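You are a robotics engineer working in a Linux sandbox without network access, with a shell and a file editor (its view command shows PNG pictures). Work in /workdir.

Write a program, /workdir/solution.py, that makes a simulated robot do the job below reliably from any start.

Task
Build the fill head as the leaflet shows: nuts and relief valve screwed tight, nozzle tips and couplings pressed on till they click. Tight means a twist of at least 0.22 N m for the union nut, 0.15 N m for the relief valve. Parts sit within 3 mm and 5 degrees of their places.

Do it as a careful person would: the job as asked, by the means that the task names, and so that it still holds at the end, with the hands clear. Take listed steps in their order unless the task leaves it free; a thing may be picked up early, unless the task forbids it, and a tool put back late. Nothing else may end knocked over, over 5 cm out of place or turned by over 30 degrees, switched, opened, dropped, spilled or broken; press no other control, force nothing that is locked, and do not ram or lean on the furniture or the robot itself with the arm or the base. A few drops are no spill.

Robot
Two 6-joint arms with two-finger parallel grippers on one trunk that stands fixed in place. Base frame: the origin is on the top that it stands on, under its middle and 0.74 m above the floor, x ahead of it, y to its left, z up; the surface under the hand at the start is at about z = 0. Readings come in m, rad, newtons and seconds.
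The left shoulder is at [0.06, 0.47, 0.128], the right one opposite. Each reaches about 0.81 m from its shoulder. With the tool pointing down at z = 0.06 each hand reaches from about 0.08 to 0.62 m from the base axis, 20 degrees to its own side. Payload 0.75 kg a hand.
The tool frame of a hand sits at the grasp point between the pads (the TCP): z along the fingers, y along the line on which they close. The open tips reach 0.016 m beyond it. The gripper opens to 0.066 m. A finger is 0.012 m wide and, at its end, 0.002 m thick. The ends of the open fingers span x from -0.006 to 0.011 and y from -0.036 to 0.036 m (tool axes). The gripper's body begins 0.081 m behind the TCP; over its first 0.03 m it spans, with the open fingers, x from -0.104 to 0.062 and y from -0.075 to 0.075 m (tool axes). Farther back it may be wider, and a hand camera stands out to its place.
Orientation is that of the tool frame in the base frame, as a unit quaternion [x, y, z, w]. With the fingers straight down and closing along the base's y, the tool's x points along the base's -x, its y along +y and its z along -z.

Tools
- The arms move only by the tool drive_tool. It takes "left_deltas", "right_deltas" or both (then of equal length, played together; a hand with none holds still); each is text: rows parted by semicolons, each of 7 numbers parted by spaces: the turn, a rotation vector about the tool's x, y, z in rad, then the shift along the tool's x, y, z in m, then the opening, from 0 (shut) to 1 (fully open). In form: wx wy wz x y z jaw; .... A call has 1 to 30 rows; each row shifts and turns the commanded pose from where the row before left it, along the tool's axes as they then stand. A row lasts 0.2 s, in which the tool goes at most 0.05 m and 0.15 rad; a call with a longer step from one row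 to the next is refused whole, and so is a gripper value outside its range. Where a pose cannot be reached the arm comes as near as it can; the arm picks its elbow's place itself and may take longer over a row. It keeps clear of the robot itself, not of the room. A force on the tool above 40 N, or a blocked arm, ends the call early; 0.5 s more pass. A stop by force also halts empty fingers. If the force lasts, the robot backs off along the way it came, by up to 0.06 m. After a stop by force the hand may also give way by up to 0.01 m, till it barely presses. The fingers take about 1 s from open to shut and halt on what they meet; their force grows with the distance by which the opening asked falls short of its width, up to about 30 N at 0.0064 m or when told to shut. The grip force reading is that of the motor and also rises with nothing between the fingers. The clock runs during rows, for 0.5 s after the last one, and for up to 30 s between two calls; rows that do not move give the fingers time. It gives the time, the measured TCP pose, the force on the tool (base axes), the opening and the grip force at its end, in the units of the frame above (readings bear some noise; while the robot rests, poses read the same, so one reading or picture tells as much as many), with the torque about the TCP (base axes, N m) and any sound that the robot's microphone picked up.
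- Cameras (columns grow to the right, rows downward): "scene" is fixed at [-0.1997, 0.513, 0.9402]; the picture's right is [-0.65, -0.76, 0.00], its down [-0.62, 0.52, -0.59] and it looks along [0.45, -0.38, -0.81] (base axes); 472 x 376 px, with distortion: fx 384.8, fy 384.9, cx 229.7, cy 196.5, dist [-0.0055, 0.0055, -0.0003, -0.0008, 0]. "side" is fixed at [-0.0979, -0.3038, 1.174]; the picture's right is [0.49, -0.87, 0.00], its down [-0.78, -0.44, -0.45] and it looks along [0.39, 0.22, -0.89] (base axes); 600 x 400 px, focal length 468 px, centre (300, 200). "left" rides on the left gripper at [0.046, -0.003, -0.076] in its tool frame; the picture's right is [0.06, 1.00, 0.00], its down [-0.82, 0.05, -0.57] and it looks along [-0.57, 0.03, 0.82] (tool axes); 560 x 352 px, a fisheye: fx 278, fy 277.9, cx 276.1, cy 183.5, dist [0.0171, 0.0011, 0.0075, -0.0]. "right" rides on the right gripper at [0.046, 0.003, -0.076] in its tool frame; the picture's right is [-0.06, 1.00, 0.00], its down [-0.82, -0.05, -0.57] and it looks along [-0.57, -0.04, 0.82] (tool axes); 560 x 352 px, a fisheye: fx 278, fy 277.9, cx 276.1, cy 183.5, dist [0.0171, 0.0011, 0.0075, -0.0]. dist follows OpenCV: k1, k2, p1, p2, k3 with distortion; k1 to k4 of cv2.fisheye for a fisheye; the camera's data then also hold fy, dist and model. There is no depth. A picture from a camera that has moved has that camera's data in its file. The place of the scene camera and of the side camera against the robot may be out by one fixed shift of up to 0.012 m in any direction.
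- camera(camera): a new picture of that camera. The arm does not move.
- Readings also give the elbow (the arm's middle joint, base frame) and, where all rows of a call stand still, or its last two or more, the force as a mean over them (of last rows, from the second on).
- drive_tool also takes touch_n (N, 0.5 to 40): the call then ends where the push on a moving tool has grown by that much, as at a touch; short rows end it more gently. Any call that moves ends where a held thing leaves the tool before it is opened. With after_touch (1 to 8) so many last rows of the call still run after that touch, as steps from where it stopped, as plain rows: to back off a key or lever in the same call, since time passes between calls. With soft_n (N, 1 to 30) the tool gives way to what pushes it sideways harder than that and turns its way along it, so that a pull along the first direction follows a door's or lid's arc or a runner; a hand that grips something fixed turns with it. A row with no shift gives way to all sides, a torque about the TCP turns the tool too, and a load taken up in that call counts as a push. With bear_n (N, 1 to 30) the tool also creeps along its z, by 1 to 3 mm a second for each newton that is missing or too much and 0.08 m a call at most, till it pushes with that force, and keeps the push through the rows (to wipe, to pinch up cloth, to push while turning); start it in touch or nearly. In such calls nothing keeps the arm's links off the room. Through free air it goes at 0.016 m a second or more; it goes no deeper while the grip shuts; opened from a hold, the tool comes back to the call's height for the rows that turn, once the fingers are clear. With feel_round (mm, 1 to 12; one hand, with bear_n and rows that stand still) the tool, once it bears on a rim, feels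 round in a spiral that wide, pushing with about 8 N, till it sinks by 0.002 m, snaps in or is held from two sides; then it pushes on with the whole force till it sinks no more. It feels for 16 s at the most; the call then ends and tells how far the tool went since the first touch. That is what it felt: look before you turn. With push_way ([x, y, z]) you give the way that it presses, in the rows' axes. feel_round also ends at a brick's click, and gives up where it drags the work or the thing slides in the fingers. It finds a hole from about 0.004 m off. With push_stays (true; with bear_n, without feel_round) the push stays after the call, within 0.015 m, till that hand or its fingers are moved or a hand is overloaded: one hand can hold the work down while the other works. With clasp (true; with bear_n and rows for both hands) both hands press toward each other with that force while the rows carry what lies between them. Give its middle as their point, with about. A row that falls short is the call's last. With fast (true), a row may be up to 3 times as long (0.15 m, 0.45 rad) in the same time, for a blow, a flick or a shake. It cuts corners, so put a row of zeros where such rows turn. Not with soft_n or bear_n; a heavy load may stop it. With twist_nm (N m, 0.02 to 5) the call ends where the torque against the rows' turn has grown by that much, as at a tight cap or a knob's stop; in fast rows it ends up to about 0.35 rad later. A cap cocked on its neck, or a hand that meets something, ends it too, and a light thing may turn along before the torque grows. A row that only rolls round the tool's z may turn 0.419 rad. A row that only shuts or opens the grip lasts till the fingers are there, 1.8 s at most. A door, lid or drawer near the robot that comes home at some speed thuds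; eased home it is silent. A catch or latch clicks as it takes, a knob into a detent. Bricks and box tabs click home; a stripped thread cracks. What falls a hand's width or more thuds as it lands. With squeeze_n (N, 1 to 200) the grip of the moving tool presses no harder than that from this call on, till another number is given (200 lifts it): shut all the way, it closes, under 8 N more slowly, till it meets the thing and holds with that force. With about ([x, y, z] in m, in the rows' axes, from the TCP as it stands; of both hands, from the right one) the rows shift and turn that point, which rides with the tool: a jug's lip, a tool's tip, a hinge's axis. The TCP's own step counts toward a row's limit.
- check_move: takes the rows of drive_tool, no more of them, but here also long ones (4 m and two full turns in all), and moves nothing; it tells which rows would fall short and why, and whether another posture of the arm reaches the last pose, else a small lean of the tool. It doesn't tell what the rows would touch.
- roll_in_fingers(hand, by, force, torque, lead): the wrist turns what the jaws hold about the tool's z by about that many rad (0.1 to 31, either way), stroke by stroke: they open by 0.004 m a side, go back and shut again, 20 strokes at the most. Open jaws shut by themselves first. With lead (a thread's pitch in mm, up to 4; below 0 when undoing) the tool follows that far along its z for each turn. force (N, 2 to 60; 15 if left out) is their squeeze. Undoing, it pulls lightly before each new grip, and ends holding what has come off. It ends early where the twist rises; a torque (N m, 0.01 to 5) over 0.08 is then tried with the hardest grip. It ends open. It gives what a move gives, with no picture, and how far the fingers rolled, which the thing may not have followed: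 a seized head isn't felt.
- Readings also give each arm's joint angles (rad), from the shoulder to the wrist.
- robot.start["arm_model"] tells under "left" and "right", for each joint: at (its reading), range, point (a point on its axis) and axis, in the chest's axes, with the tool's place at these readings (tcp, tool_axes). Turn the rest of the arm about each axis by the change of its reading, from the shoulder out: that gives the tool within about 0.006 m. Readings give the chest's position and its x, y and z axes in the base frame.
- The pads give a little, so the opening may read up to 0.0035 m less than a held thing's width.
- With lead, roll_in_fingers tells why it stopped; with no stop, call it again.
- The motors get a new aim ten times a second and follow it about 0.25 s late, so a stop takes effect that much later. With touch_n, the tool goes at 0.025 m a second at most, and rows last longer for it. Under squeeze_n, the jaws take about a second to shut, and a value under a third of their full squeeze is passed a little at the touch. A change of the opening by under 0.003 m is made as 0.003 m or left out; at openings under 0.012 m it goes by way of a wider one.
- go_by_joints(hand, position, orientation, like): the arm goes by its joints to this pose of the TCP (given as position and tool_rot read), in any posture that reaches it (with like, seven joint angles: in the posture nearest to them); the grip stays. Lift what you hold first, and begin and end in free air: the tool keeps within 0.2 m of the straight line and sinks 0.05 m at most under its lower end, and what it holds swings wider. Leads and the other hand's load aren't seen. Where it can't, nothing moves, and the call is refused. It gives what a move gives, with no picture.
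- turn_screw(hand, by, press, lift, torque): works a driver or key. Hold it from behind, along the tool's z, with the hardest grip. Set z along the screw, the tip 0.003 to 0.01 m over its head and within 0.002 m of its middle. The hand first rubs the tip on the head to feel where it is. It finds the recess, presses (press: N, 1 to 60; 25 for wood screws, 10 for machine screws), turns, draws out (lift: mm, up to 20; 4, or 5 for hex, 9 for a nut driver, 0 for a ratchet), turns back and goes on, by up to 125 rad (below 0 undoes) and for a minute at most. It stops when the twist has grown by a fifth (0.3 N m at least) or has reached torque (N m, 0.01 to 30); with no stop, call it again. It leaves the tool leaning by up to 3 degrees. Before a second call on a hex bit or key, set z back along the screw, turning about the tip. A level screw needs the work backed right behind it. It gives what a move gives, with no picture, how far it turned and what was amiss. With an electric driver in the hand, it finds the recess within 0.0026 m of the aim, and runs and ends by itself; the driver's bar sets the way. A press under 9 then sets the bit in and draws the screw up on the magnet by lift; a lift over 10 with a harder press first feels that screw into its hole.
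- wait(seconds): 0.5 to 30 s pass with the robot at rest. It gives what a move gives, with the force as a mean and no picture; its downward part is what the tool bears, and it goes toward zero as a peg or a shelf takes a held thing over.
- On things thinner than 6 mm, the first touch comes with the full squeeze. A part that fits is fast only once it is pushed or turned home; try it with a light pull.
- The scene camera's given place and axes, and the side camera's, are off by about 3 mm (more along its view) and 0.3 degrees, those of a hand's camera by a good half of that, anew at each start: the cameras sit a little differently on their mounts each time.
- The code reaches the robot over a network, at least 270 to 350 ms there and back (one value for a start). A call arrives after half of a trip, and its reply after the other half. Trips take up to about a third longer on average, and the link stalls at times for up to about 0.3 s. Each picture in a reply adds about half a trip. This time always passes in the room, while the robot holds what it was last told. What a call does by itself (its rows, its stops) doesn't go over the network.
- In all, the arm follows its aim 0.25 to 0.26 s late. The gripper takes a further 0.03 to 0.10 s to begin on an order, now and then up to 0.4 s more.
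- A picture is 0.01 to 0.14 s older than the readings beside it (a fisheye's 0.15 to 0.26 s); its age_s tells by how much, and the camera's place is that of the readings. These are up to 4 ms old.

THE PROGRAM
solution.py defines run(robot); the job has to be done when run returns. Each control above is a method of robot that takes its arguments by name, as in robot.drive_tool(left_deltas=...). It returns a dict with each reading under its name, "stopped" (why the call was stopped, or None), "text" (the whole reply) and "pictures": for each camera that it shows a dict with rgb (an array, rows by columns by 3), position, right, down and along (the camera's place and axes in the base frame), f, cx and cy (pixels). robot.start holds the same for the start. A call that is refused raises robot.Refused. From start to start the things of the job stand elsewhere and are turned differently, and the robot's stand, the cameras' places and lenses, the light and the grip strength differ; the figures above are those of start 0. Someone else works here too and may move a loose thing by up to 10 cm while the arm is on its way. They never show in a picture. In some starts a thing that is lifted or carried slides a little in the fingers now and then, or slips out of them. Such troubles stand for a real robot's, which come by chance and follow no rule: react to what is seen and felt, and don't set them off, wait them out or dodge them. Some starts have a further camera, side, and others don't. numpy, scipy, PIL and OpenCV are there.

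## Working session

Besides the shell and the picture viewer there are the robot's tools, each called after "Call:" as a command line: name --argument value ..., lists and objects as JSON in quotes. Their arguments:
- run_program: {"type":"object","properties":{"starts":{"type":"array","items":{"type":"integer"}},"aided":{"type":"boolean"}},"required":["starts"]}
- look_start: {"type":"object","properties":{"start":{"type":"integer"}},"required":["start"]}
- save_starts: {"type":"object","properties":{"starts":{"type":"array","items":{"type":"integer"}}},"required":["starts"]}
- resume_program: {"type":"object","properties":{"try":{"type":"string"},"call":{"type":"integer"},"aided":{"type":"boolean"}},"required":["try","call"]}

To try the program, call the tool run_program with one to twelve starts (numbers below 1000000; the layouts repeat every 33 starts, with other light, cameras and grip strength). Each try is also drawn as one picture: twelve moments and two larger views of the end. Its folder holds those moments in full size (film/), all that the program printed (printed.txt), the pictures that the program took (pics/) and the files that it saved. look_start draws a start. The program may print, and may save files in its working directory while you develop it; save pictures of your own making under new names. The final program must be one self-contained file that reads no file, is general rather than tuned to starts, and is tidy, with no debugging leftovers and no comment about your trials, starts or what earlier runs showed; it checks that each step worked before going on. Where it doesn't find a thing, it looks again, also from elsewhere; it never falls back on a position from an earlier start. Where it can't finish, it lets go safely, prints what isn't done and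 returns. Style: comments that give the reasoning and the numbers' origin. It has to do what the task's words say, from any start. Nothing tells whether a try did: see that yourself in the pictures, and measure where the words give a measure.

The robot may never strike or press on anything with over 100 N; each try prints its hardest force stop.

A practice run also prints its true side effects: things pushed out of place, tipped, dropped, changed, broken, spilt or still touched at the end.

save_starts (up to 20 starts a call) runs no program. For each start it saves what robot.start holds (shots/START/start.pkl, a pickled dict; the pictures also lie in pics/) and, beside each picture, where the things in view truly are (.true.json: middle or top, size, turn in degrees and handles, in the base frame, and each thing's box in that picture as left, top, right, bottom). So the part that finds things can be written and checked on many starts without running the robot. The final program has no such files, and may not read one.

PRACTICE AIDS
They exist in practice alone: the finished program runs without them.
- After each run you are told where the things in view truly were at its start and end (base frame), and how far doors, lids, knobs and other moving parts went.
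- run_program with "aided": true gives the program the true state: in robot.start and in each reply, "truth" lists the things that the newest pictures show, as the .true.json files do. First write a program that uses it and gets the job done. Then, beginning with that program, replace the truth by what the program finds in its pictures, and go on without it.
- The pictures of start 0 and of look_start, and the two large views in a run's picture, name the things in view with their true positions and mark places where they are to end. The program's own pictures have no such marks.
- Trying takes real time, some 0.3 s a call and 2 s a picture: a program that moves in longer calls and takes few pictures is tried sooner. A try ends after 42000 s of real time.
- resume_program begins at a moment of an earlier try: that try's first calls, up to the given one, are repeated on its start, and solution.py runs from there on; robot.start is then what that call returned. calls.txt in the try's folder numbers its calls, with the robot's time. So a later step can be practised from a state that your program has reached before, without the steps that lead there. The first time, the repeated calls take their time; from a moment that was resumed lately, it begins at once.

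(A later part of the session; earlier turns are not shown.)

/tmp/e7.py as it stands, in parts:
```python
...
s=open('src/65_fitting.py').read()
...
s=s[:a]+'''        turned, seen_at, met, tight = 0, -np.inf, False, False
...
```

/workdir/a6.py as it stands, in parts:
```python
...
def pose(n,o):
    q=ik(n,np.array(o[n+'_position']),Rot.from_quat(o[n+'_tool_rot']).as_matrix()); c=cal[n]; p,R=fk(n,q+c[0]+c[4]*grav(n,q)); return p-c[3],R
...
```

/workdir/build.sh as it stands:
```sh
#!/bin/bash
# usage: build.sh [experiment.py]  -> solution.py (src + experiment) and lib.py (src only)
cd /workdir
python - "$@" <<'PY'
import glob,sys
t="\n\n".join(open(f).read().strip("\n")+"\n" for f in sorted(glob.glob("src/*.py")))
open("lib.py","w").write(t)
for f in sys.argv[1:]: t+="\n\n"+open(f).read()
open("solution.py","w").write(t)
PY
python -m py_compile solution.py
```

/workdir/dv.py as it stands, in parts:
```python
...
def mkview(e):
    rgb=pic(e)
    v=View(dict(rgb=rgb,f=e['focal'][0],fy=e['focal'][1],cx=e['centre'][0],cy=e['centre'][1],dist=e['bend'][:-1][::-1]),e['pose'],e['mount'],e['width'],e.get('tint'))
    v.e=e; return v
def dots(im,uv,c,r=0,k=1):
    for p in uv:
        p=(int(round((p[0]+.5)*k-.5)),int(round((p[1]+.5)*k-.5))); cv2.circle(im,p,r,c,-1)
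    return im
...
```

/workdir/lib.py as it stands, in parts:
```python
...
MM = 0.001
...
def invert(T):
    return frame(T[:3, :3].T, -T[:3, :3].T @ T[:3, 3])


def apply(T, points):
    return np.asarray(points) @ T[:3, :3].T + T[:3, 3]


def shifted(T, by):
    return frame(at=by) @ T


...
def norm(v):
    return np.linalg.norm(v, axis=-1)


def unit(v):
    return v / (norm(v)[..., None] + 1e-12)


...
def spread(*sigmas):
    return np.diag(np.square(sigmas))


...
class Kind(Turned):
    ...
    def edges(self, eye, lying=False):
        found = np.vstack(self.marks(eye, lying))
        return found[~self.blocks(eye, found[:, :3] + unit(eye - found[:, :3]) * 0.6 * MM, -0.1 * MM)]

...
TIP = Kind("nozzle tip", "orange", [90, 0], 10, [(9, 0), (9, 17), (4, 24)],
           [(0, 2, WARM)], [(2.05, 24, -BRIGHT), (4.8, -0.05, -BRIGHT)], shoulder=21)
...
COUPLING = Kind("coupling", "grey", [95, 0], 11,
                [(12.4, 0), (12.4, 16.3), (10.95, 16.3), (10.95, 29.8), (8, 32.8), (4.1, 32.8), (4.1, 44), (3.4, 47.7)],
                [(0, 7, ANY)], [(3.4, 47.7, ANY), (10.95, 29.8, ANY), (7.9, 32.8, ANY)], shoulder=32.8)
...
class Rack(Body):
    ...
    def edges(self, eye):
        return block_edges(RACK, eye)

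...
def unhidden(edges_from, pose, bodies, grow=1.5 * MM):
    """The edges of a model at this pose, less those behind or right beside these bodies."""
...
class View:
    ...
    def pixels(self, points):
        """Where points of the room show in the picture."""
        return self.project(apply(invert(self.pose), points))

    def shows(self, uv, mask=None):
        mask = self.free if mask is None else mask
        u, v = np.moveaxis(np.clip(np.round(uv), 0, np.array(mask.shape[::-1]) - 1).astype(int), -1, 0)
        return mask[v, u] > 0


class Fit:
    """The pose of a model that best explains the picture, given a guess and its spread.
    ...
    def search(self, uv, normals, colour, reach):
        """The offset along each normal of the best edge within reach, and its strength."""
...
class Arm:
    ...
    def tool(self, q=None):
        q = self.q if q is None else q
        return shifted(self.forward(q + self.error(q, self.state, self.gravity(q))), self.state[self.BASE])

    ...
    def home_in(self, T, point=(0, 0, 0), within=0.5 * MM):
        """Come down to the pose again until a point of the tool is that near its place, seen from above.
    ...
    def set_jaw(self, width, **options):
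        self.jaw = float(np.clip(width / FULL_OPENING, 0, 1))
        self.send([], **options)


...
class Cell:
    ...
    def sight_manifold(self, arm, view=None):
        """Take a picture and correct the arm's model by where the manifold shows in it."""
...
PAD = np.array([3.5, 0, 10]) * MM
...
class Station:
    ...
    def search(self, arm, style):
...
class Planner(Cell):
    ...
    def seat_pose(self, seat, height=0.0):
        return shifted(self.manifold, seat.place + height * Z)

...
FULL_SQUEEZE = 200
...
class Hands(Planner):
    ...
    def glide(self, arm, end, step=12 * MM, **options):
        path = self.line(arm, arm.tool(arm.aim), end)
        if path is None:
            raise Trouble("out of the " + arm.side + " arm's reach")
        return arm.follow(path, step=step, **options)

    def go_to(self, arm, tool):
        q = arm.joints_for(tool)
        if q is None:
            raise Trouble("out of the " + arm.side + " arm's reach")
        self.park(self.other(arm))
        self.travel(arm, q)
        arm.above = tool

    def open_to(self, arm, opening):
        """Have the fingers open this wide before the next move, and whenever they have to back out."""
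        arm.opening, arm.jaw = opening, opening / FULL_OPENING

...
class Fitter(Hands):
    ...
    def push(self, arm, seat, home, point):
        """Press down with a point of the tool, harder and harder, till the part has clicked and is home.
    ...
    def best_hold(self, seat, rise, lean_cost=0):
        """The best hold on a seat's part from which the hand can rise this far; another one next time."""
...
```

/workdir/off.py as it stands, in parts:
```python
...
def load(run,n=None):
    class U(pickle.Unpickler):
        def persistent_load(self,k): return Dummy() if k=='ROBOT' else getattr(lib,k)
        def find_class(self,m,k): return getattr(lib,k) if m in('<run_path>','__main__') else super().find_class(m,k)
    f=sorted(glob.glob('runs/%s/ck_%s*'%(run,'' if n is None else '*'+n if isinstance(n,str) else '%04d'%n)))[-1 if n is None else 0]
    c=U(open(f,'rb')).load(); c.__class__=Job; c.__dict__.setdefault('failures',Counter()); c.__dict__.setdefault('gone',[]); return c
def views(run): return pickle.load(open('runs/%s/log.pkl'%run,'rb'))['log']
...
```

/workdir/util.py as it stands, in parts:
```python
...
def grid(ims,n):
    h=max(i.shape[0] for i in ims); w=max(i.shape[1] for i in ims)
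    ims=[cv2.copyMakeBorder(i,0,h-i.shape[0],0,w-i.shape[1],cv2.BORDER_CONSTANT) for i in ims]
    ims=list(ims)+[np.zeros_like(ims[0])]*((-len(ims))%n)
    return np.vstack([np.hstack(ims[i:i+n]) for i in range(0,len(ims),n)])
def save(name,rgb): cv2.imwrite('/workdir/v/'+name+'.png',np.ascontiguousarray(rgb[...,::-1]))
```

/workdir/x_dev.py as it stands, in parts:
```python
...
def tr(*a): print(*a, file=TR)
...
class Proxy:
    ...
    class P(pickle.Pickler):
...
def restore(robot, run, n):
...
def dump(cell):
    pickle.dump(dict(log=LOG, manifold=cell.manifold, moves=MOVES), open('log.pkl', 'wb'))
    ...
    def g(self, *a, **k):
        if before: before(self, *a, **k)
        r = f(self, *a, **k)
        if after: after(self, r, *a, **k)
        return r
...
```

```bash
cd /workdir; cat fv.py; cat off.py; ls runs/056_start74 runs/056_start74/views | head -40; grep -n "_logged_gauge\|class LoggedFit\|def _fit" -A6 x_dev.py | head -50
```

```text
# fv.py RUN i j ...: views with the manifold model (green) and the held part (red)
from off import *
run=sys.argv[1]; L=views(run); c=load(run); ims=[]
for i in map(int,sys.argv[2:]):
    e=L[i]; v=mkview(e); k=1.5; im=cv2.resize(v.rgb.astype(np.uint8),None,fx=k,fy=k,interpolation=cv2.INTER_CUBIC)
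    eye=apply(invert(c.manifold),v.pose[:3,3]); dots(im,v.pixels(apply(c.manifold,manifold_edges(eye)[:,:3])),(0,255,0),1,k)
    if e['kind']:
        K=next(x for x in (TUBE,NUT,BELL,TIP,VALVE,COUPLING) if x.name==e['kind']); P=v.pose@invert(v.mount)@e['grip']; dots(im,v.pixels(apply(P,K.edges(apply(invert(P),v.pose[:3,3]))[:,:3])),(255,0,0),1,k)
    ims.append(im)
util.save('m',util.grid(ims,2))
# offline: restore a checkpoint without a robot
from dv import *
import lib,glob
class Dummy: n=0
ASKS=[]
def _allows(self,path): ASKS.append(1); return min(map(self.berth,path))>0.004
Arm.allows=_allows
def load(run,n=None):
    class U(pickle.Unpickler):
        def persistent_load(self,k): return Dummy() if k=='ROBOT' else getattr(lib,k)
        def find_class(self,m,k): return getattr(lib,k) if m in('<run_path>','__main__') else super().find_class(m,k)
    f=sorted(glob.glob('runs/%s/ck_%s*'%(run,'' if n is None else '*'+n if isinstance(n,str) else '%04d'%n)))[-1 if n is None else 0]
    c=U(open(f,'rb')).load(); c.__class__=Job; c.__dict__.setdefault('failures',Counter()); c.__dict__.setdefault('gone',[]); return c
def views(run): return pickle.load(open('runs/%s/log.pkl'%run,'rb'))['log']
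def lean_of(h): return '%d' % round(np.degrees(h.style.lean)) + ('/%d/%.1f' % (np.degrees(h.style.skew), h.style.share) if h.style.share else '')
def sh(c,st):
    t=time.time(); o=[]
    for arm in c.arms:
        o.append(arm.side[0]+': '+' '.join('%s(%.1f,az%d)'%(lean_of(h),h.cost,np.degrees(heading(h.tool[:3,2]+1e-3*-h.tool[:3,0]))) for l in sorted(STYLES) if (h:=st.hold(arm,l))))
    print('   ',*o,'%.1fs'%(time.time()-t))
def ws(way): return 'NONE' if not way else ' > '.join('%s%s(%.1f+%.1f)%s'%(l.take.arm.side[0],lean_of(l.take),l.take.cost,l.give.cost,'' if l is way[-1] else '@'+(l.goal.seat.name[-1] if l.goal.seat else '%.2f,%.2f'%tuple(l.goal.pose[:2,3]))) for l in way)
def dry(c,show=lambda w:True):
    for seat in c.seats:
        if seat.done: continue
        t=time.time(); cand=c.candidates(seat); note=''
        if not cand: print('  ',seat.name,'no candidate'); continue
        for k in range(3):
            p,w=next(((p,w) for p in cand if (w:=c.way(p,seat))),(cand[0],None))
            if w: break
            try: b,leg=c.next_leg(seat)
            except Trouble: break
            note+=' CLEAR %s %s %s;'%(b.shape.name,np.round(b.middle()*1e3),ws([leg])); b.pose=leg.goal.pose
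        if not w or note or show(w): print('  ',seat.name,note,np.round(p.middle()*1e3),ws(w),'%.1fs'%(time.time()-t))
        p.pose,p.state,seat.part=c.seat_pose(seat),'fitted',p
runs/056_start74:
calls.txt
ck_1135_trouble.pkl
ck_1174_trouble.pkl
ck_1203_nozzle_tip_3.pkl
ck_1278_nozzle_tip_2.pkl
ck_1345_nozzle_tip_1.pkl
ck_1448_grey_coupling_on_GAS.pkl
ck_1524_black_coupling_on_BEER.pkl
film
film.png
log.pkl
printed.txt
solution.py
trace.txt
views

runs/056_start74/views:
0000.png
0001.png
0002.png
0003.png
0004.png
0005.png
0006.png
0007.png
0008.png
0009.png
0010.png
0011.png
0012.png
0013.png
0014.png
0015.png
0016.png
0017.png
0018.png
0019.png
0020.png
0021.png
79:def _logged_gauge(self, arm, seat, *a):
80-    h = _gauge(self, arm, seat, *a); p = seat.part.pose
81-    tr('GAUGE', seat.name, (p - self.seat_pose(seat))[:3, 3] * 1e3, 'ax', np.degrees(p[:2, 2])); return h
82:Hands.gauge = _logged_gauge
83-
84-def lean_of(h): return '%d' % round(np.degrees(h.style.lean)) + ('/%d/%.1f' % (np.degrees(h.style.skew), h.style.share) if h.style.share else '')
85-def wrap_method(cls, name, before=None, after=None):
86-    f = getattr(cls, name)
87-    def g(self, *a, **k):
88-        if before: before(self, *a, **k)
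--
121:        if f.f_code.co_name not in ('g', '_logged_send', '_logged_gauge'): names.append(f.f_code.co_name)
122-        f = f.f_back
123-    _trouble(self, text); tr('TROUBLE', text, '<', ' '.join(names[:5]))
124-Trouble.__init__ = _logged_trouble
125-_run = run
126-def run(robot):
127-    try: _run(Proxy(robot))
```

```bash
cd /workdir; cat > t64.py <<'EOF'
# tilt of seated tips, by loose fits in all later views
from off import *
run=sys.argv[1]; k=int(sys.argv[2]); L=views(run); c=load(run); seat=[s for s in c.seats if s.name=='nozzle tip %d'%k][0]; ims=[]
first=int(sys.argv[3]); show=list(map(int,sys.argv[4:]))
for i,e in enumerate(L):
    if i<first: continue
    v=mkview(e); P=c.seat_pose(seat); d=norm(v.pose[:3,3]-P[:3,3]); uv=v.pixels(apply(P,12*MM*Z)[None])
    if d>0.17 or not v.shows(uv)[0]: continue
    f=Fit(v,invert(v.pose)@P,spread(.12,.12,.01,1.2*MM,1.2*MM,2*MM),TIP.edges); Q=v.pose@f.pose
    if f.quality>0.6: print(i,'d %.0f n%d q%.2f'%(d*1e3,f.matched,f.quality),((Q-P)[:3,3]*1e3).round(1),'ax',np.degrees(Q[:2,2]).round(1),'from',unit((v.pose-P)[:3,3]).round(2))
    if i in show:
        z=6; u=uv[0].astype(int); x0,y0=max(u[0]-50,0),max(u[1]-50,0)
        im=cv2.resize(v.rgb.astype(np.uint8),None,fx=z,fy=z,interpolation=cv2.INTER_CUBIC)
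        dots(im,v.pixels(apply(P,TIP.edges(apply(invert(P),v.pose[:3,3]))[:,:3])),(0,255,0),2,z); ims.append(cv2.resize(im[y0*z:(y0+100)*z,x0*z:(x0+100)*z],(500,500)))
if ims: util.save('m',util.grid(ims,3))
EOF
python t64.py 056_start74 3 0 10 11 5; echo; python t64.py 056_start74 4 0
```

```text
0 d 142 n60 q0.98 [ 0.  -0.1  6.8] ax [ -5.9 -11.7] from [-0.21 -0.35  0.91]
1 d 112 n60 q0.94 [0.  0.5 5.8] ax [ -5.8 -11.3] from [-0.28 -0.46  0.85]
2 d 140 n59 q0.98 [ 0.3 -0.2  6.5] ax [ -5.9 -11.5] from [-0.24 -0.39  0.89]
5 d 118 n60 q0.97 [ 0.  -0.   2.6] ax [-0.9 -1. ] from [-0.2  -0.32  0.92]
6 d 142 n59 q0.98 [ 0.4 -0.5  3.1] ax [-1.2 -1.1] from [-0.22 -0.36  0.91]
7 d 114 n66 q0.96 [0.1 0.5 2. ] ax [-0.7 -0.7] from [-0.28 -0.45  0.85]
8 d 150 n60 q0.98 [0.3 0.5 3.9] ax [-0.9 -1.4] from [-0.16 -0.24  0.96]
9 d 133 n51 q0.97 [0.3 0.7 2.9] ax [-1.  -1.2] from [-0.17 -0.27  0.95]
10 d 135 n67 q0.98 [-0.3 -0.3  1. ] ax [ 4.3 -2.9] from [-0.29 -0.48  0.83]
11 d 112 n63 q0.94 [-0.8  0.6  0.2] ax [ 4.8 -1.9] from [-0.35 -0.58  0.73]
```

View /workdir/v/m.png

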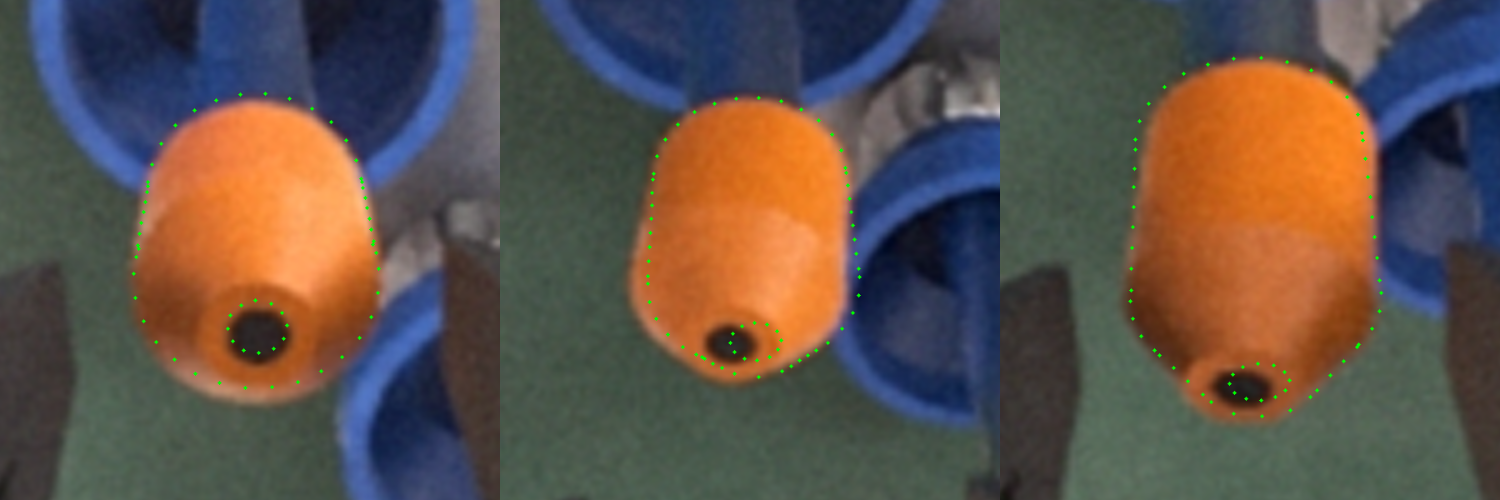

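```bash
cd /workdir; cat > t65.py <<'EOF'
# tilt of the pressed parts at their last gauge, by a loose fit
from off import *
import re
R=[]
for f in sorted(sum((glob.glob('runs/%s*/trace.txt'%p) for p in sys.argv[1:]),[])):
    run=f.split('/')[1]
    try: L=views(run); c=load(run)
    except Exception as e: print(run,e); continue
    how='';vi=None
    for l in open(f):
        m=re.match(r'\s+v(\d+) gauge',l)
        if m: vi=int(m.group(1))
        if l.startswith('SINK'): how='grip'
        if l.startswith('INSPECT') and how=='grip-fail': pass
        if 'snap' in l: w=float(re.search(r' w([\d.]+)',l).group(1)); g=float(re.search(r' g(\d+)',l).group(1)); snap='grip' if g>24 else 'press'
        if l.startswith('GAUGE'): ga=[float(x) for x in re.findall(r'-?\d+\.\d*',l)]
        if l.startswith('DONE') and ('nozzle' in l or 'coupling' in l):
            seat=next(s for s in c.seats if l[5:].startswith(s.name)); P=c.seat_pose(seat)
            try: v=mkview(L[vi])
            except Exception: continue
            near=[s.part for s in c.seats if s.part and s.kind is not TIP and s.kind is not COUPLING]
            ft=Fit(v,invert(v.pose)@P,spread(.1,.1,.01,1*MM,1*MM,2*MM),unhidden(seat.kind.edges,P,near)); Q=v.pose@ft.pose
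            R.append((run,seat.name,snap,np.degrees(np.arccos(Q[2,2])),np.hypot(*ga[3:5]),ft.quality,(Q-P)[2,3]*1e3))
for kind in('nozzle','grey','black'):
    for how in('grip','press'):
        S=[r for r in R if r[1].startswith(kind) and r[2]==how]
        if S: print(kind,how,len(S),'loose',np.percentile([r[3] for r in S],[50,90,100]).round(1),'gauge',np.percentile([r[4] for r in S],[50,90,100]).round(1),'q',np.percentile([r[5] for r in S],[0,10,50]).round(2))
for r in R:
    if r[3]>2.5 or r[2]=='press': print(r[0],r[1],r[2],'%.1f gauge %.1f q%.2f h%.1f'%r[3:])
EOF
python t65.py 045 047 048 049 050 052 053 054 055 056
```

```text
nozzle grip 124 loose [0.6 1.2 2.3] gauge [0.5 1.  1.9] q [0.86 0.93 0.96]
nozzle press 6 loose [1.1 3.3 5.1] gauge [0.8 2.9 4.6] q [0.94 0.94 0.95]
grey grip 33 loose [0.5 0.9 3.9] gauge [0.5 0.8 2.2] q [0.54 0.64 0.69]
black grip 32 loose [0.5 1.2 5.1] gauge [0.5 1.1 1.8] q [0.56 0.6  0.69]
black press 1 loose [0.8 0.8 0.8] gauge [0.7 0.7 0.7] q [0.64 0.64 0.64]
050_start51 nozzle tip 3 press 1.4 gauge 1.0 q0.97 h0.0
053_start73 black coupling on BEER press 0.8 gauge 0.7 q0.64 h0.8
053_start74 nozzle tip 3 press 0.5 gauge 0.4 q0.96 h0.4
053_start76 nozzle tip 3 press 0.8 gauge 0.6 q0.95 h-0.5
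054_start74 nozzle tip 3 press 1.3 gauge 1.2 q0.95 h-0.1
055_start82 black coupling on BEER grip 5.1 gauge 0.2 q0.60 h2.7
055_start84 nozzle tip 3 press 0.4 gauge 0.4 q0.94 h-1.0
056_start74 nozzle tip 3 press 5.1 gauge 4.6 q0.94 h0.2
056_start74 grey coupling on GAS grip 3.9 gauge 2.2 q0.54 h0.4[ WARN:0@0.299] global loadsave.cpp:275 findDecoder imread_('/workdir/runs/045_start23/views/0201.png'): can't open/read file: check file path/integrity
[ WARN:0@0.300] global loadsave.cpp:275 findDecoder imread_('/workdir/runs/045_start23/views/0213.png'): can't open/read file: check file path/integrity
[ WARN:0@0.300] global loadsave.cpp:275 findDecoder imread_('/workdir/runs/045_start23/views/0231.png'): can't open/read file: check file path/integrity
[ WARN:0@0.300] global loadsave.cpp:275 findDecoder imread_('/workdir/runs/045_start23/views/0243.png'): can't open/read file: check file path/integrity
[ WARN:0@0.300] global loadsave.cpp:275 findDecoder imread_('/workdir/runs/045_start23/views/0260.png'): can't open/read file: check file path/integrity
[ WARN:0@0.300] global loadsave.cpp:275 findDecoder imread_('/workdir/runs/045_start23/views/0278.png'): can't open/read file: check file path/integrity
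[ WARN:0@0.317] global loadsave.cpp:275 findDecoder imread_('/workdir/runs/045_start24/views/0173.png'): can't open/read file: check file path/integrity
[ WARN:0@0.318] global loadsave.cpp:275 findDecoder imread_('/workdir/runs/045_start24/views/0187.png'): can't open/read file: check file path/integrity
[ WARN:0@0.318] global loadsave.cpp:275 findDecoder imread_('/workdir/runs/045_start24/views/0195.png'): can't open/read file: check file path/integrity
[ WARN:0@0.318] global loadsave.cpp:275 findDecoder imread_('/workdir/runs/045_start24/views/0203.png'): can't open/read file: check file path/integrity
[ WARN:0@0.318] global loadsave.cpp:275 findDecoder imread_('/workdir/runs/045_start24/views/0215.png'): can't open/read file: check file path/integrity
[ WARN:0@0.318] global loadsave.cpp:275 findDecoder imread_('/workdir/runs/045_start24/views/0229.png'): can't open/read file: check file path/integrity
[ WARN:0@0.335] global loadsave.cpp:275 findDecoder imread_('/workdir/runs/045_start25/views/0181.png'): can't open/read file: check file path/integrity
[ WARN:0@0.335] global loadsave.cpp:275 findDecoder imread_('/workdir/runs/045_start25/views/0189.png'): can't open/read file: check file path/integrity
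[ WARN:0@0.336] global loadsave.cpp:275 findDecoder imread_('/workdir/runs/045_start25/views/0205.png'): can't open/read file: check file path/integrity
[ WARN:0@0.336] global loadsave.cpp:275 findDecoder imread_('/workdir/runs/045_start25/views/0213.png'): can't open/read file: check file path/integrity
[ WARN:0@0.336] global loadsave.cpp:275 findDecoder imread_('/workdir/runs/045_start25/views/0221.png'): can't open/read file: check file path/integrity
[ WARN:0@0.336] global loadsave.cpp:275 findDecoder imread_('/workdir/runs/045_start25/views/0233.png'): can't open/read file: check file path/integrity
[ WARN:0@0.352] global loadsave.cpp:275 findDecoder imread_('/workdir/runs/045_start26/views/0181.png'): can't open/read file: check file path/integrity
[ WARN:0@0.353] global loadsave.cpp:275 findDecoder imread_('/workdir/runs/045_start26/views/0198.png'): can't open/read file: check file path/integrity
[ WARN:0@0.353] global loadsave.cpp:275 findDecoder imread_('/workdir/runs/045_start26/views/0212.png'): can't open/read file: check file path/integrity
[ WARN:0@0.353] global loadsave.cpp:275 findDecoder imread_('/workdir/runs/045_start26/views/0220.png'): can't open/read file: check file path/integrity
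[ WARN:0@0.353] global loadsave.cpp:275 findDecoder imread_('/workdir/runs/045_start26/views/0230.png'): can't open/read file: check file path/integrity
[ WARN:0@0.353] global loadsave.cpp:275 findDecoder imread_('/workdir/runs/045_start26/views/0238.png'): can't open/read file: check file path/integrity
[ WARN:0@0.379] global loadsave.cpp:275 findDecoder imread_('/workdir/runs/045_start27/views/0336.png'): can't open/read file: check file path/integrity
[ WARN:0@0.379] global loadsave.cpp:275 findDecoder imread_('/workdir/runs/045_start27/views/0349.png'): can't open/read file: check file path/integrity
[ WARN:0@0.380] global loadsave.cpp:275 findDecoder imread_('/workdir/runs/045_start27/views/0361.png'): can't open/read file: check file path/integrity
[ WARN:0@0.380] global loadsave.cpp:275 findDecoder imread_('/workdir/runs/045_start27/views/0373.png'): can't open/read file: check file path/integrity
[ WARN:0@0.380] global loadsave.cpp:275 findDecoder imread_('/workdir/runs/045_start27/views/0431.png'): can't open/read file: check file path/integrity
[ WARN:0@0.380] global loadsave.cpp:275 findDecoder imread_('/workdir/runs/045_start27/views/0439.png'): can't open/read file: check file path/integrity
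[ WARN:0@0.407] global loadsave.cpp:275 findDecoder imread_('/workdir/runs/045_start28/views/0223.png'): can't open/read file: check file path/integrity
[ WARN:0@0.408] global loadsave.cpp:275 findDecoder imread_('/workdir/runs/045_start28/views/0236.png'): can't open/read file: check file path/integrity
[ WARN:0@0.408] global loadsave.cpp:275 findDecoder imread_('/workdir/runs/045_start28/views/0251.png'): can't open/read file: check file path/integrity
[ WARN:0@0.408] global loadsave.cpp:275 findDecoder imread_('/workdir/runs/045_start28/views/0263.png'): can't open/read file: check file path/integrity
[ WARN:0@0.408] global loadsave.cpp:275 findDecoder imread_('/workdir/runs/045_start28/views/0281.png'): can't open/read file: check file path/integrity
[ WARN:0@0.408] global loadsave.cpp:275 findDecoder imread_('/workdir/runs/045_start28/views/0293.png'): can't open/read file: check file path/integrity
[ WARN:0@0.432] global loadsave.cpp:275 findDecoder imread_('/workdir/runs/045_start52/views/0214.png'): can't open/read file: check file path/integrity
[ WARN:0@0.432] global loadsave.cpp:275 findDecoder imread_('/workdir/runs/045_start52/views/0223.png'): can't open/read file: check file path/integrity
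[ WARN:0@0.432] global loadsave.cpp:275 findDecoder imread_('/workdir/runs/045_start52/views/0239.png'): can't open/read file: check file path/integrity
[ WARN:0@0.432] global loadsave.cpp:275 findDecoder imread_('/workdir/runs/045_start52/views/0247.png'): can't open/read file: check file path/integrity
[ WARN:0@0.432] global loadsave.cpp:275 findDecoder imread_('/workdir/runs/045_start52/views/0256.png'): can't open/read file: check file path/integrity
[ WARN:0@0.432] global loadsave.cpp:275 findDecoder imread_('/workdir/runs/045_start52/views/0268.png'): can't open/read file: check file path/integrity
[ WARN:0@0.458] global loadsave.cpp:275 findDecoder imread_('/workdir/runs/045_start55/views/0181.png'): can't open/read file: check file path/integrity
[ WARN:0@0.458] global loadsave.cpp:275 findDecoder imread_('/workdir/runs/045_start55/views/0189.png'): can't open/read file: check file path/integrity
[ WARN:0@0.459] global loadsave.cpp:275 findDecoder imread_('/workdir/runs/045_start55/views/0202.png'): can't open/read file: check file path/integrity
[ WARN:0@0.459] global loadsave.cpp:275 findDecoder imread_('/workdir/runs/045_start55/views/0211.png'): can't open/read file: check file path/integrity
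[ WARN:0@0.459] global loadsave.cpp:275 findDecoder imread_('/workdir/runs/045_start55/views/0219.png'): can't open/read file: check file path/integrity
[ WARN:0@0.490] global loadsave.cpp:275 findDecoder imread_('/workdir/runs/047_start29/views/0290.png'): can't open/read file: check file path/integrity
[ WARN:0@0.490] global loadsave.cpp:275 findDecoder imread_('/workdir/runs/047_start29/views/0298.png'): can't open/read file: check file path/integrity
[ WARN:0@0.490] global loadsave.cpp:275 findDecoder imread_('/workdir/runs/047_start29/views/0311.png'): can't open/read file: check file path/integrity
[ WARN:0@0.491] global loadsave.cpp:275 findDecoder imread_('/workdir/runs/047_start29/views/0401.png'): can't open/read file: check file path/integrity
[ WARN:0@0.491] global loadsave.cpp:275 findDecoder imread_('/workdir/runs/047_start29/views/0417.png'): can't open/read file: check file path/integrity
[ WARN:0@0.491] global loadsave.cpp:275 findDecoder imread_('/workdir/runs/047_start29/views/0435.png'): can't open/read file: check file path/integrity
[ WARN:0@0.515] global loadsave.cpp:275 findDecoder imread_('/workdir/runs/047_start30/views/0210.png'): can't open/read file: check file path/integrity
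[ WARN:0@0.515] global loadsave.cpp:275 findDecoder imread_('/workdir/runs/047_start30/views/0219.png'): can't open/read file: check file path/integrity
[ WARN:0@0.515] global loadsave.cpp:275 findDecoder imread_('/workdir/runs/047_start30/views/0228.png'): can't open/read file: check file path/integrity
[ WARN:0@0.515] global loadsave.cpp:275 findDecoder imread_('/workdir/runs/047_start30/views/0237.png'): can't open/read file: check file path/integrity
[ WARN:0@0.515] global loadsave.cpp:275 findDecoder imread_('/workdir/runs/047_start30/views/0252.png'): can't open/read file: check file path/integrity
[ WARN:0@0.515] global loadsave.cpp:275 findDecoder imread_('/workdir/runs/047_start30/views/0264.png'): can't open/read file: check file path/integrity
[ WARN:0@0.548] global loadsave.cpp:275 findDecoder imread_('/workdir/runs/047_start31/views/0254.png'): can't open/read file: check file path/integrity
[ WARN:0@0.548] global loadsave.cpp:275 findDecoder imread_('/workdir/runs/047_start31/views/0266.png'): can't open/read file: check file path/integrity
[ WARN:0@0.548] global loadsave.cpp:275 findDecoder imread_('/workdir/runs/047_start31/views/0275.png'): can't open/read file: check file path/integrity
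[ WARN:0@0.548] global loadsave.cpp:275 findDecoder imread_('/workdir/runs/047_start31/views/0288.png'): can't open/read file: check file path/integrity
[ WARN:0@0.574] global loadsave.cpp:275 findDecoder imread_('/workdir/runs/047_start32/views/0175.png'): can't open/read file: check file path/integrity
[ WARN:0@0.574] global loadsave.cpp:275 findDecoder imread_('/workdir/runs/047_start32/views/0183.png'): can't open/read file: check file path/integrity
[ WARN:0@0.574] global loadsave.cpp:275 findDecoder imread_('/workdir/runs/047_start32/views/0191.png'): can't open/read file: check file path/integrity
[ WARN:0@0.574] global loadsave.cpp:275 findDecoder imread_('/workdir/runs/047_start32/views/0200.png'): can't open/read file: check file path/integrity
[ WARN:0@0.574] global loadsave.cpp:275 findDecoder imread_('/workdir/runs/047_start32/views/0215.png'): can't open/read file: check file path/integrity
[ WARN:0@0.575] global loadsave.cpp:275 findDecoder imread_('/workdir/runs/047_start32/views/0232.png'): can't open/read file: check file path/integrity
[ WARN:0@0.597] global loadsave.cpp:275 findDecoder imread_('/workdir/runs/047_start42/views/0170.png'): can't open/read file: check file path/integrity
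[ WARN:0@0.597] global loadsave.cpp:275 findDecoder imread_('/workdir/runs/047_start42/views/0179.png'): can't open/read file: check file path/integrity
[ WARN:0@0.598] global loadsave.cpp:275 findDecoder imread_('/workdir/runs/047_start42/views/0187.png'): can't open/read file: check file path/integrity
[ WARN:0@0.598] global loadsave.cpp:275 findDecoder imread_('/workdir/runs/047_start42/views/0196.png'): can't open/read file: check file path/integrity
[ WARN:0@0.598] global loadsave.cpp:275 findDecoder imread_('/workdir/runs/047_start42/views/0204.png'): can't open/read file: check file path/integrity
[ WARN:0@0.598] global loadsave.cpp:275 findDecoder imread_('/workdir/runs/047_start42/views/0223.png'): can't open/read file: check file path/integrity
[ WARN:0@0.629] global loadsave.cpp:275 findDecoder imread_('/workdir/runs/047_start43/views/0265.png'): can't open/read file: check file path/integrity
[ WARN:0@0.629] global loadsave.cpp:275 findDecoder imread_('/workdir/runs/047_start43/views/0274.png'): can't open/read file: check file path/integrity
[ WARN:0@0.629] global loadsave.cpp:275 findDecoder imread_('/workdir/runs/047_start43/views/0283.png'): can't open/read file: check file path/integrity
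[ WARN:0@0.629] global loadsave.cpp:275 findDecoder imread_('/workdir/runs/047_start43/views/0296.png'): can't open/read file: check file path/integrity
[ WARN:0@0.629] global loadsave.cpp:275 findDecoder imread_('/workdir/runs/047_start43/views/0309.png'): can't open/read file: check file path/integrity
[ WARN:0@0.629] global loadsave.cpp:275 findDecoder imread_('/workdir/runs/047_start43/views/0322.png'): can't open/read file: check file path/integrity
[ WARN:0@0.657] global loadsave.cpp:275 findDecoder imread_('/workdir/runs/047_start44/views/0177.png'): can't open/read file: check file path/integrity
[ WARN:0@0.657] global loadsave.cpp:275 findDecoder imread_('/workdir/runs/047_start44/views/0264.png'): can't open/read file: check file path/integrity
[ WARN:0@0.657] global loadsave.cpp:275 findDecoder imread_('/workdir/runs/047_start44/views/0276.png'): can't open/read file: check file path/integrity
[ WARN:0@0.657] global loadsave.cpp:275 findDecoder imread_('/workdir/runs/047_start44/views/0285.png'): can't open/read file: check file path/integrity
[ WARN:0@0.658] global loadsave.cpp:275 findDecoder imread_('/workdir/runs/047_start44/views/0297.png'): can't open/read file: check file path/integrity
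[ WARN:0@0.658] global loadsave.cpp:275 findDecoder imread_('/workdir/runs/047_start44/views/0314.png'): can't open/read file: check file path/integrity
[ WARN:0@0.682] global loadsave.cpp:275 findDecoder imread_('/workdir/runs/047_start88/views/0207.png'): can't open/read file: check file path/integrity
[ WARN:0@0.682] global loadsave.cpp:275 findDecoder imread_('/workdir/runs/047_start88/views/0215.png'): can't open/read file: check file path/integrity
[ WARN:0@0.682] global loadsave.cpp:275 findDecoder imread_('/workdir/runs/047_start88/views/0227.png'): can't open/read file: check file path/integrity
[ WARN:0@0.682] global loadsave.cpp:275 findDecoder imread_('/workdir/runs/047_start88/views/0235.png'): can't open/read file: check file path/integrity
[ WARN:0@0.682] global loadsave.cpp:275 findDecoder imread_('/workdir/runs/047_start88/views/0243.png'): can't open/read file: check file path/integrity
[ WARN:0@0.682] global loadsave.cpp:275 findDecoder imread_('/workdir/runs/047_start88/views/0259.png'): can't open/read file: check file path/integrity
[ WARN:0@0.699] global loadsave.cpp:275 findDecoder imread_('/workdir/runs/048_start34/views/0170.png'): can't open/read file: check file path/integrity
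[ WARN:0@0.699] global loadsave.cpp:275 findDecoder imread_('/workdir/runs/048_start34/views/0178.png'): can't open/read file: check file path/integrity
[ WARN:0@0.700] global loadsave.cpp:275 findDecoder imread_('/workdir/runs/048_start34/views/0187.png'): can't open/read file: check file path/integrity
[ WARN:0@0.700] global loadsave.cpp:275 findDecoder imread_('/workdir/runs/048_start34/views/0199.png'): can't open/read file: check file path/integrity
[ WARN:0@0.700] global loadsave.cpp:275 findDecoder imread_('/workdir/runs/048_start34/views/0211.png'): can't open/read file: check file path/integrity
[ WARN:0@0.700] global loadsave.cpp:275 findDecoder imread_('/workdir/runs/048_start34/views/0224.png'): can't open/read file: check file path/integrity
[ WARN:0@0.723] global loadsave.cpp:275 findDecoder imread_('/workdir/runs/048_start35/views/0263.png'): can't open/read file: check file path/integrity
[ WARN:0@0.723] global loadsave.cpp:275 findDecoder imread_('/workdir/runs/048_start35/views/0272.png'): can't open/read file: check file path/integrity
[ WARN:0@0.723] global loadsave.cpp:275 findDecoder imread_('/workdir/runs/048_start35/views/0286.png'): can't open/read file: check file path/integrity
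[ WARN:0@0.723] global loadsave.cpp:275 findDecoder imread_('/workdir/runs/048_start35/views/0295.png'): can't open/read file: check file path/integrity
[ WARN:0@0.723] global loadsave.cpp:275 findDecoder imread_('/workdir/runs/048_start35/views/0308.png'): can't open/read file: check file path/integrity
[ WARN:0@0.724] global loadsave.cpp:275 findDecoder imread_('/workdir/runs/048_start35/views/0321.png'): can't open/read file: check file path/integrity
[ WARN:0@0.749] global loadsave.cpp:275 findDecoder imread_('/workdir/runs/048_start36/views/0220.png'): can't open/read file: check file path/integrity
[ WARN:0@0.750] global loadsave.cpp:275 findDecoder imread_('/workdir/runs/048_start36/views/0395.png'): can't open/read file: check file path/integrity
[ WARN:0@0.750] global loadsave.cpp:275 findDecoder imread_('/workdir/runs/048_start36/views/0440.png'): can't open/read file: check file path/integrity
[ WARN:0@0.750] global loadsave.cpp:275 findDecoder imread_('/workdir/runs/048_start36/views/0449.png'): can't open/read file: check file path/integrity
[ WARN:0@0.750] global loadsave.cpp:275 findDecoder imread_('/workdir/runs/048_start36/views/0461.png'): can't open/read file: check file path/integrity
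[ WARN:0@0.750] global loadsave.cpp:275 findDecoder imread_('/workdir/runs/048_start36/views/0469.png'): can't open/read file: check file path/integrity
[ WARN:0@0.769] global loadsave.cpp:275 findDecoder imread_('/workdir/runs/048_start37/views/0210.png'): can't open/read file: check file path/integrity
[ WARN:0@0.769] global loadsave.cpp:275 findDecoder imread_('/workdir/runs/048_start37/views/0219.png'): can't open/read file: check file path/integrity
[ WARN:0@0.770] global loadsave.cpp:275 findDecoder imread_('/workdir/runs/048_start37/views/0231.png'): can't open/read file: check file path/integrity
[ WARN:0@0.770] global loadsave.cpp:275 findDecoder imread_('/workdir/runs/048_start37/views/0247.png'): can't open/read file: check file path/integrity
[ WARN:0@0.770] global loadsave.cpp:275 findDecoder imread_('/workdir/runs/048_start37/views/0259.png'): can't open/read file: check file path/integrity
[ WARN:0@0.770] global loadsave.cpp:275 findDecoder imread_('/workdir/runs/048_start37/views/0271.png'): can't open/read file: check file path/integrity
[ WARN:0@0.789] global loadsave.cpp:275 findDecoder imread_('/workdir/runs/048_start45/views/0172.png'): can't open/read file: check file path/integrity
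[ WARN:0@0.789] global loadsave.cpp:275 findDecoder imread_('/workdir/runs/048_start45/views/0180.png'): can't open/read file: check file path/integrity
[ WARN:0@0.789] global loadsave.cpp:275 findDecoder imread_('/workdir/runs/048_start45/views/0193.png'): can't open/read file: check file path/integrity
[ WARN:0@0.789] global loadsave.cpp:275 findDecoder imread_('/workdir/runs/048_start45/views/0202.png'): can't open/read file: check file path/integrity
[ WARN:0@0.789] global loadsave.cpp:275 findDecoder imread_('/workdir/runs/048_start45/views/0214.png'): can't open/read file: check file path/integrity
[ WARN:0@0.789] global loadsave.cpp:275 findDecoder imread_('/workdir/runs/048_start45/views/0226.png'): can't open/read file: check file path/integrity
[ WARN:0@0.809] global loadsave.cpp:275 findDecoder imread_('/workdir/runs/048_start46/views/0213.png'): can't open/read file: check file path/integrity
[ WARN:0@0.809] global loadsave.cpp:275 findDecoder imread_('/workdir/runs/048_start46/views/0226.png'): can't open/read file: check file path/integrity
[ WARN:0@0.809] global loadsave.cpp:275 findDecoder imread_('/workdir/runs/048_start46/views/0239.png'): can't open/read file: check file path/integrity
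[ WARN:0@0.809] global loadsave.cpp:275 findDecoder imread_('/workdir/runs/048_start46/views/0247.png'): can't open/read file: check file path/integrity
[ WARN:0@0.809] global loadsave.cpp:275 findDecoder imread_('/workdir/runs/048_start46/views/0259.png'): can't open/read file: check file path/integrity
[ WARN:0@0.809] global loadsave.cpp:275 findDecoder imread_('/workdir/runs/048_start46/views/0273.png'): can't open/read file: check file path/integrity
[ WARN:0@0.829] global loadsave.cpp:275 findDecoder imread_('/workdir/runs/048_start47/views/0243.png'): can't open/read file: check file path/integrity
[ WARN:0@0.830] global loadsave.cpp:275 findDecoder imread_('/workdir/runs/048_start47/views/0255.png'): can't open/read file: check file path/integrity
[ WARN:0@0.830] global loadsave.cpp:275 findDecoder imread_('/workdir/runs/048_start47/views/0263.png'): can't open/read file: check file path/integrity
[ WARN:0@0.830] global loadsave.cpp:275 findDecoder imread_('/workdir/runs/048_start47/views/0272.png'): can't open/read file: check file path/integrity
[ WARN:0@0.830] global loadsave.cpp:275 findDecoder imread_('/workdir/runs/048_start47/views/0281.png'): can't open/read file: check file path/integrity
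[ WARN:0@0.830] global loadsave.cpp:275 findDecoder imread_('/workdir/runs/048_start47/views/0293.png'): can't open/read file: check file path/integrity
[ WARN:0@0.851] global loadsave.cpp:275 findDecoder imread_('/workdir/runs/048_start64/views/0212.png'): can't open/read file: check file path/integrity
[ WARN:0@0.851] global loadsave.cpp:275 findDecoder imread_('/workdir/runs/048_start64/views/0257.png'): can't open/read file: check file path/integrity
[ WARN:0@0.851] global loadsave.cpp:275 findDecoder imread_('/workdir/runs/048_start64/views/0266.png'): can't open/read file: check file path/integrity
[ WARN:0@0.851] global loadsave.cpp:275 findDecoder imread_('/workdir/runs/048_start64/views/0278.png'): can't open/read file: check file path/integrity
[ WARN:0@0.851] global loadsave.cpp:275 findDecoder imread_('/workdir/runs/048_start64/views/0286.png'): can't open/read file: check file path/integrity
[ WARN:0@0.852] global loadsave.cpp:275 findDecoder imread_('/workdir/runs/048_start64/views/0298.png'): can't open/read file: check file path/integrity
[ WARN:0@0.872] global loadsave.cpp:275 findDecoder imread_('/workdir/runs/049_start38/views/0166.png'): can't open/read file: check file path/integrity
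[ WARN:0@0.872] global loadsave.cpp:275 findDecoder imread_('/workdir/runs/049_start38/views/0178.png'): can't open/read file: check file path/integrity
[ WARN:0@0.872] global loadsave.cpp:275 findDecoder imread_('/workdir/runs/049_start38/views/0186.png'): can't open/read file: check file path/integrity
[ WARN:0@0.872] global loadsave.cpp:275 findDecoder imread_('/workdir/runs/049_start38/views/0195.png'): can't open/read file: check file path/integrity
[ WARN:0@0.872] global loadsave.cpp:275 findDecoder imread_('/workdir/runs/049_start38/views/0204.png'): can't open/read file: check file path/integrity
[ WARN:0@0.873] global loadsave.cpp:275 findDecoder imread_('/workdir/runs/049_start38/views/0220.png'): can't open/read file: check file path/integrity
[ WARN:0@0.900] global loadsave.cpp:275 findDecoder imread_('/workdir/runs/049_start39/views/0207.png'): can't open/read file: check file path/integrity
[ WARN:0@0.901] global loadsave.cpp:275 findDecoder imread_('/workdir/runs/049_start39/views/0256.png'): can't open/read file: check file path/integrity
[ WARN:0@0.901] global loadsave.cpp:275 findDecoder imread_('/workdir/runs/049_start39/views/0264.png'): can't open/read file: check file path/integrity
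[ WARN:0@0.902] global loadsave.cpp:275 findDecoder imread_('/workdir/runs/049_start39/views/0317.png'): can't open/read file: check file path/integrity
[ WARN:0@0.902] global loadsave.cpp:275 findDecoder imread_('/workdir/runs/049_start39/views/0329.png'): can't open/read file: check file path/integrity
[ WARN:0@0.902] global loadsave.cpp:275 findDecoder imread_('/workdir/runs/049_start39/views/0345.png'): can't open/read file: check file path/integrity
[ WARN:0@0.924] global loadsave.cpp:275 findDecoder imread_('/workdir/runs/049_start40/views/0210.png'): can't open/read file: check file path/integrity
[ WARN:0@0.925] global loadsave.cpp:275 findDecoder imread_('/workdir/runs/049_start40/views/0223.png'): can't open/read file: check file path/integrity
[ WARN:0@0.925] global loadsave.cpp:275 findDecoder imread_('/workdir/runs/049_start40/views/0231.png'): can't open/read file: check file path/integrity
[ WARN:0@0.925] global loadsave.cpp:275 findDecoder imread_('/workdir/runs/049_start40/views/0240.png'): can't open/read file: check file path/integrity
[ WARN:0@0.925] global loadsave.cpp:275 findDecoder imread_('/workdir/runs/049_start40/views/0253.png'): can't open/read file: check file path/integrity
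[ WARN:0@0.925] global loadsave.cpp:275 findDecoder imread_('/workdir/runs/049_start40/views/0261.png'): can't open/read file: check file path/integrity
[ WARN:0@0.946] global loadsave.cpp:275 findDecoder imread_('/workdir/runs/049_start41/views/0180.png'): can't open/read file: check file path/integrity
[ WARN:0@0.946] global loadsave.cpp:275 findDecoder imread_('/workdir/runs/049_start41/views/0188.png'): can't open/read file: check file path/integrity
[ WARN:0@0.946] global loadsave.cpp:275 findDecoder imread_('/workdir/runs/049_start41/views/0200.png'): can't open/read file: check file path/integrity
[ WARN:0@0.946] global loadsave.cpp:275 findDecoder imread_('/workdir/runs/049_start41/views/0209.png'): can't open/read file: check file path/integrity
[ WARN:0@0.946] global loadsave.cpp:275 findDecoder imread_('/workdir/runs/049_start41/views/0222.png'): can't open/read file: check file path/integrity
[ WARN:0@0.946] global loadsave.cpp:275 findDecoder imread_('/workdir/runs/049_start41/views/0230.png'): can't open/read file: check file path/integrity
[ WARN:0@0.964] global loadsave.cpp:275 findDecoder imread_('/workdir/runs/049_start48/views/0198.png'): can't open/read file: check file path/integrity
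[ WARN:0@0.965] global loadsave.cpp:275 findDecoder imread_('/workdir/runs/049_start48/views/0206.png'): can't open/read file: check file path/integrity
[ WARN:0@0.965] global loadsave.cpp:275 findDecoder imread_('/workdir/runs/049_start48/views/0215.png'): can't open/read file: check file path/integrity
[ WARN:0@0.965] global loadsave.cpp:275 findDecoder imread_('/workdir/runs/049_start48/views/0224.png'): can't open/read file: check file path/integrity
[ WARN:0@0.965] global loadsave.cpp:275 findDecoder imread_('/workdir/runs/049_start48/views/0232.png'): can't open/read file: check file path/integrity
[ WARN:0@0.965] global loadsave.cpp:275 findDecoder imread_('/workdir/runs/049_start48/views/0240.png'): can't open/read file: check file path/integrity
[ WARN:0@0.986] global loadsave.cpp:275 findDecoder imread_('/workdir/runs/049_start49/views/0171.png'): can't open/read file: check file path/integrity
[ WARN:0@0.986] global loadsave.cpp:275 findDecoder imread_('/workdir/runs/049_start49/views/0184.png'): can't open/read file: check file path/integrity
[ WARN:0@0.986] global loadsave.cpp:275 findDecoder imread_('/workdir/runs/049_start49/views/0196.png'): can't open/read file: check file path/integrity
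[ WARN:0@0.986] global loadsave.cpp:275 findDecoder imread_('/workdir/runs/049_start49/views/0208.png'): can't open/read file: check file path/integrity
[ WARN:0@0.987] global loadsave.cpp:275 findDecoder imread_('/workdir/runs/049_start49/views/0256.png'): can't open/read file: check file path/integrity
[ WARN:0@0.987] global loadsave.cpp:275 findDecoder imread_('/workdir/runs/049_start49/views/0268.png'): can't open/read file: check file path/integrity
[ WARN:0@1.008] global loadsave.cpp:275 findDecoder imread_('/workdir/runs/049_start50/views/0170.png'): can't open/read file: check file path/integrity
[ WARN:0@1.008] global loadsave.cpp:275 findDecoder imread_('/workdir/runs/049_start50/views/0178.png'): can't open/read file: check file path/integrity
[ WARN:0@1.008] global loadsave.cpp:275 findDecoder imread_('/workdir/runs/049_start50/views/0187.png'): can't open/read file: check file path/integrity
[ WARN:0@1.008] global loadsave.cpp:275 findDecoder imread_('/workdir/runs/049_start50/views/0195.png'): can't open/read file: check file path/integrity
[ WARN:0@1.008] global loadsave.cpp:275 findDecoder imread_('/workdir/runs/049_start50/views/0212.png'): can't open/read file: check file path/integrity
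[ WARN:0@1.009] global loadsave.cpp:275 findDecoder imread_('/workdir/runs/049_start50/views/0228.png'): can't open/read file: check file path/integrity
[ WARN:0@1.031] global loadsave.cpp:275 findDecoder imread_('/workdir/runs/049_start99/views/0253.png'): can't open/read file: check file path/integrity
[ WARN:0@1.031] global loadsave.cpp:275 findDecoder imread_('/workdir/runs/049_start99/views/0261.png'): can't open/read file: check file path/integrity
[ WARN:0@1.031] global loadsave.cpp:275 findDecoder imread_('/workdir/runs/049_start99/views/0269.png'): can't open/read file: check file path/integrity
[ WARN:0@1.031] global loadsave.cpp:275 findDecoder imread_('/workdir/runs/049_start99/views/0277.png'): can't open/read file: check file path/integrity
[ WARN:0@1.031] global loadsave.cpp:275 findDecoder imread_('/workdir/runs/049_start99/views/0290.png'): can't open/read file: check file path/integrity
[ WARN:0@1.031] global loadsave.cpp:275 findDecoder imread_('/workdir/runs/049_start99/views/0310.png'): can't open/read file: check file path/integrity
```

```bash
cd /workdir
head -3 runs/056_start74/calls.txt | cut -c1-150; wc -l runs/056_start74/calls.txt; sed -n 1202,1205p runs/056_start74/calls.txt | cut -c1-120
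cat > x_e.py <<'EOF'
def lean_fit(job, arm, seat):
    view = job.sight_manifold(arm); P = job.seat_pose(seat)
    f = Fit(view, invert(view.pose) @ P, spread(.12, .12, .01, 1.2 * MM, 1.2 * MM, 2 * MM), seat.kind.edges); Q = view.pose @ f.pose
    tr('LEAN q%.2f' % f.quality, (Q - P)[:3, 3] * 1e3, np.degrees(Q[:2, 2]))
def run(robot):
    job = restore(Proxy(robot), '056_start74', 1203)
    try:
        seat = next(s for s in job.seats if s.name == 'nozzle tip 3')
        hold = job.best_hold(seat, 30 * MM, 10); arm = hold.arm
        job.open_to(arm, hold.opening); job.go_to(arm, shifted(hold.tool, 30 * MM * Z))
        job.sight_manifold(arm); job.glide(arm, shifted(hold.tool, 10 * MM * Z)); lean_fit(job, arm, seat)
        for what in ('squeeze', 'push', 'pull'):
            tr('TEST', what)
            arm.home_in(shifted(hold.tool, 3 * MM * Z), PAD)
            job.glide(arm, hold.tool, free=False)
            arm.set_jaw(0, squeeze_n=FULL_SQUEEZE)
            if what == 'push':
                arm.clicked = seat.clicked = True; job.push(arm, seat, arm.tool(), hold.grip[:3, 3])
            if what == 'pull':
                for k in range(1, 9): job.glide(arm, shifted(hold.tool, 3 * k * MM * Z), free=False)
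                lean_fit(job, arm, seat); break
            arm.set_jaw(hold.opening); job.glide(arm, shifted(hold.tool, 10 * MM * Z)); lean_fit(job, arm, seat)
    finally: dump(job)
EOF
./build.sh x_dev.py x_e.py
```

```text
1 0.9 s go_by_joints
2 1.9 s go_by_joints
3 4.0 s drive_tool
1526 runs/056_start74/calls.txt
1202 2397.8 s camera
1203 2400.7 s drive_tool
1204 2402.9 s check_move
1205 2404.9 s check_move
```

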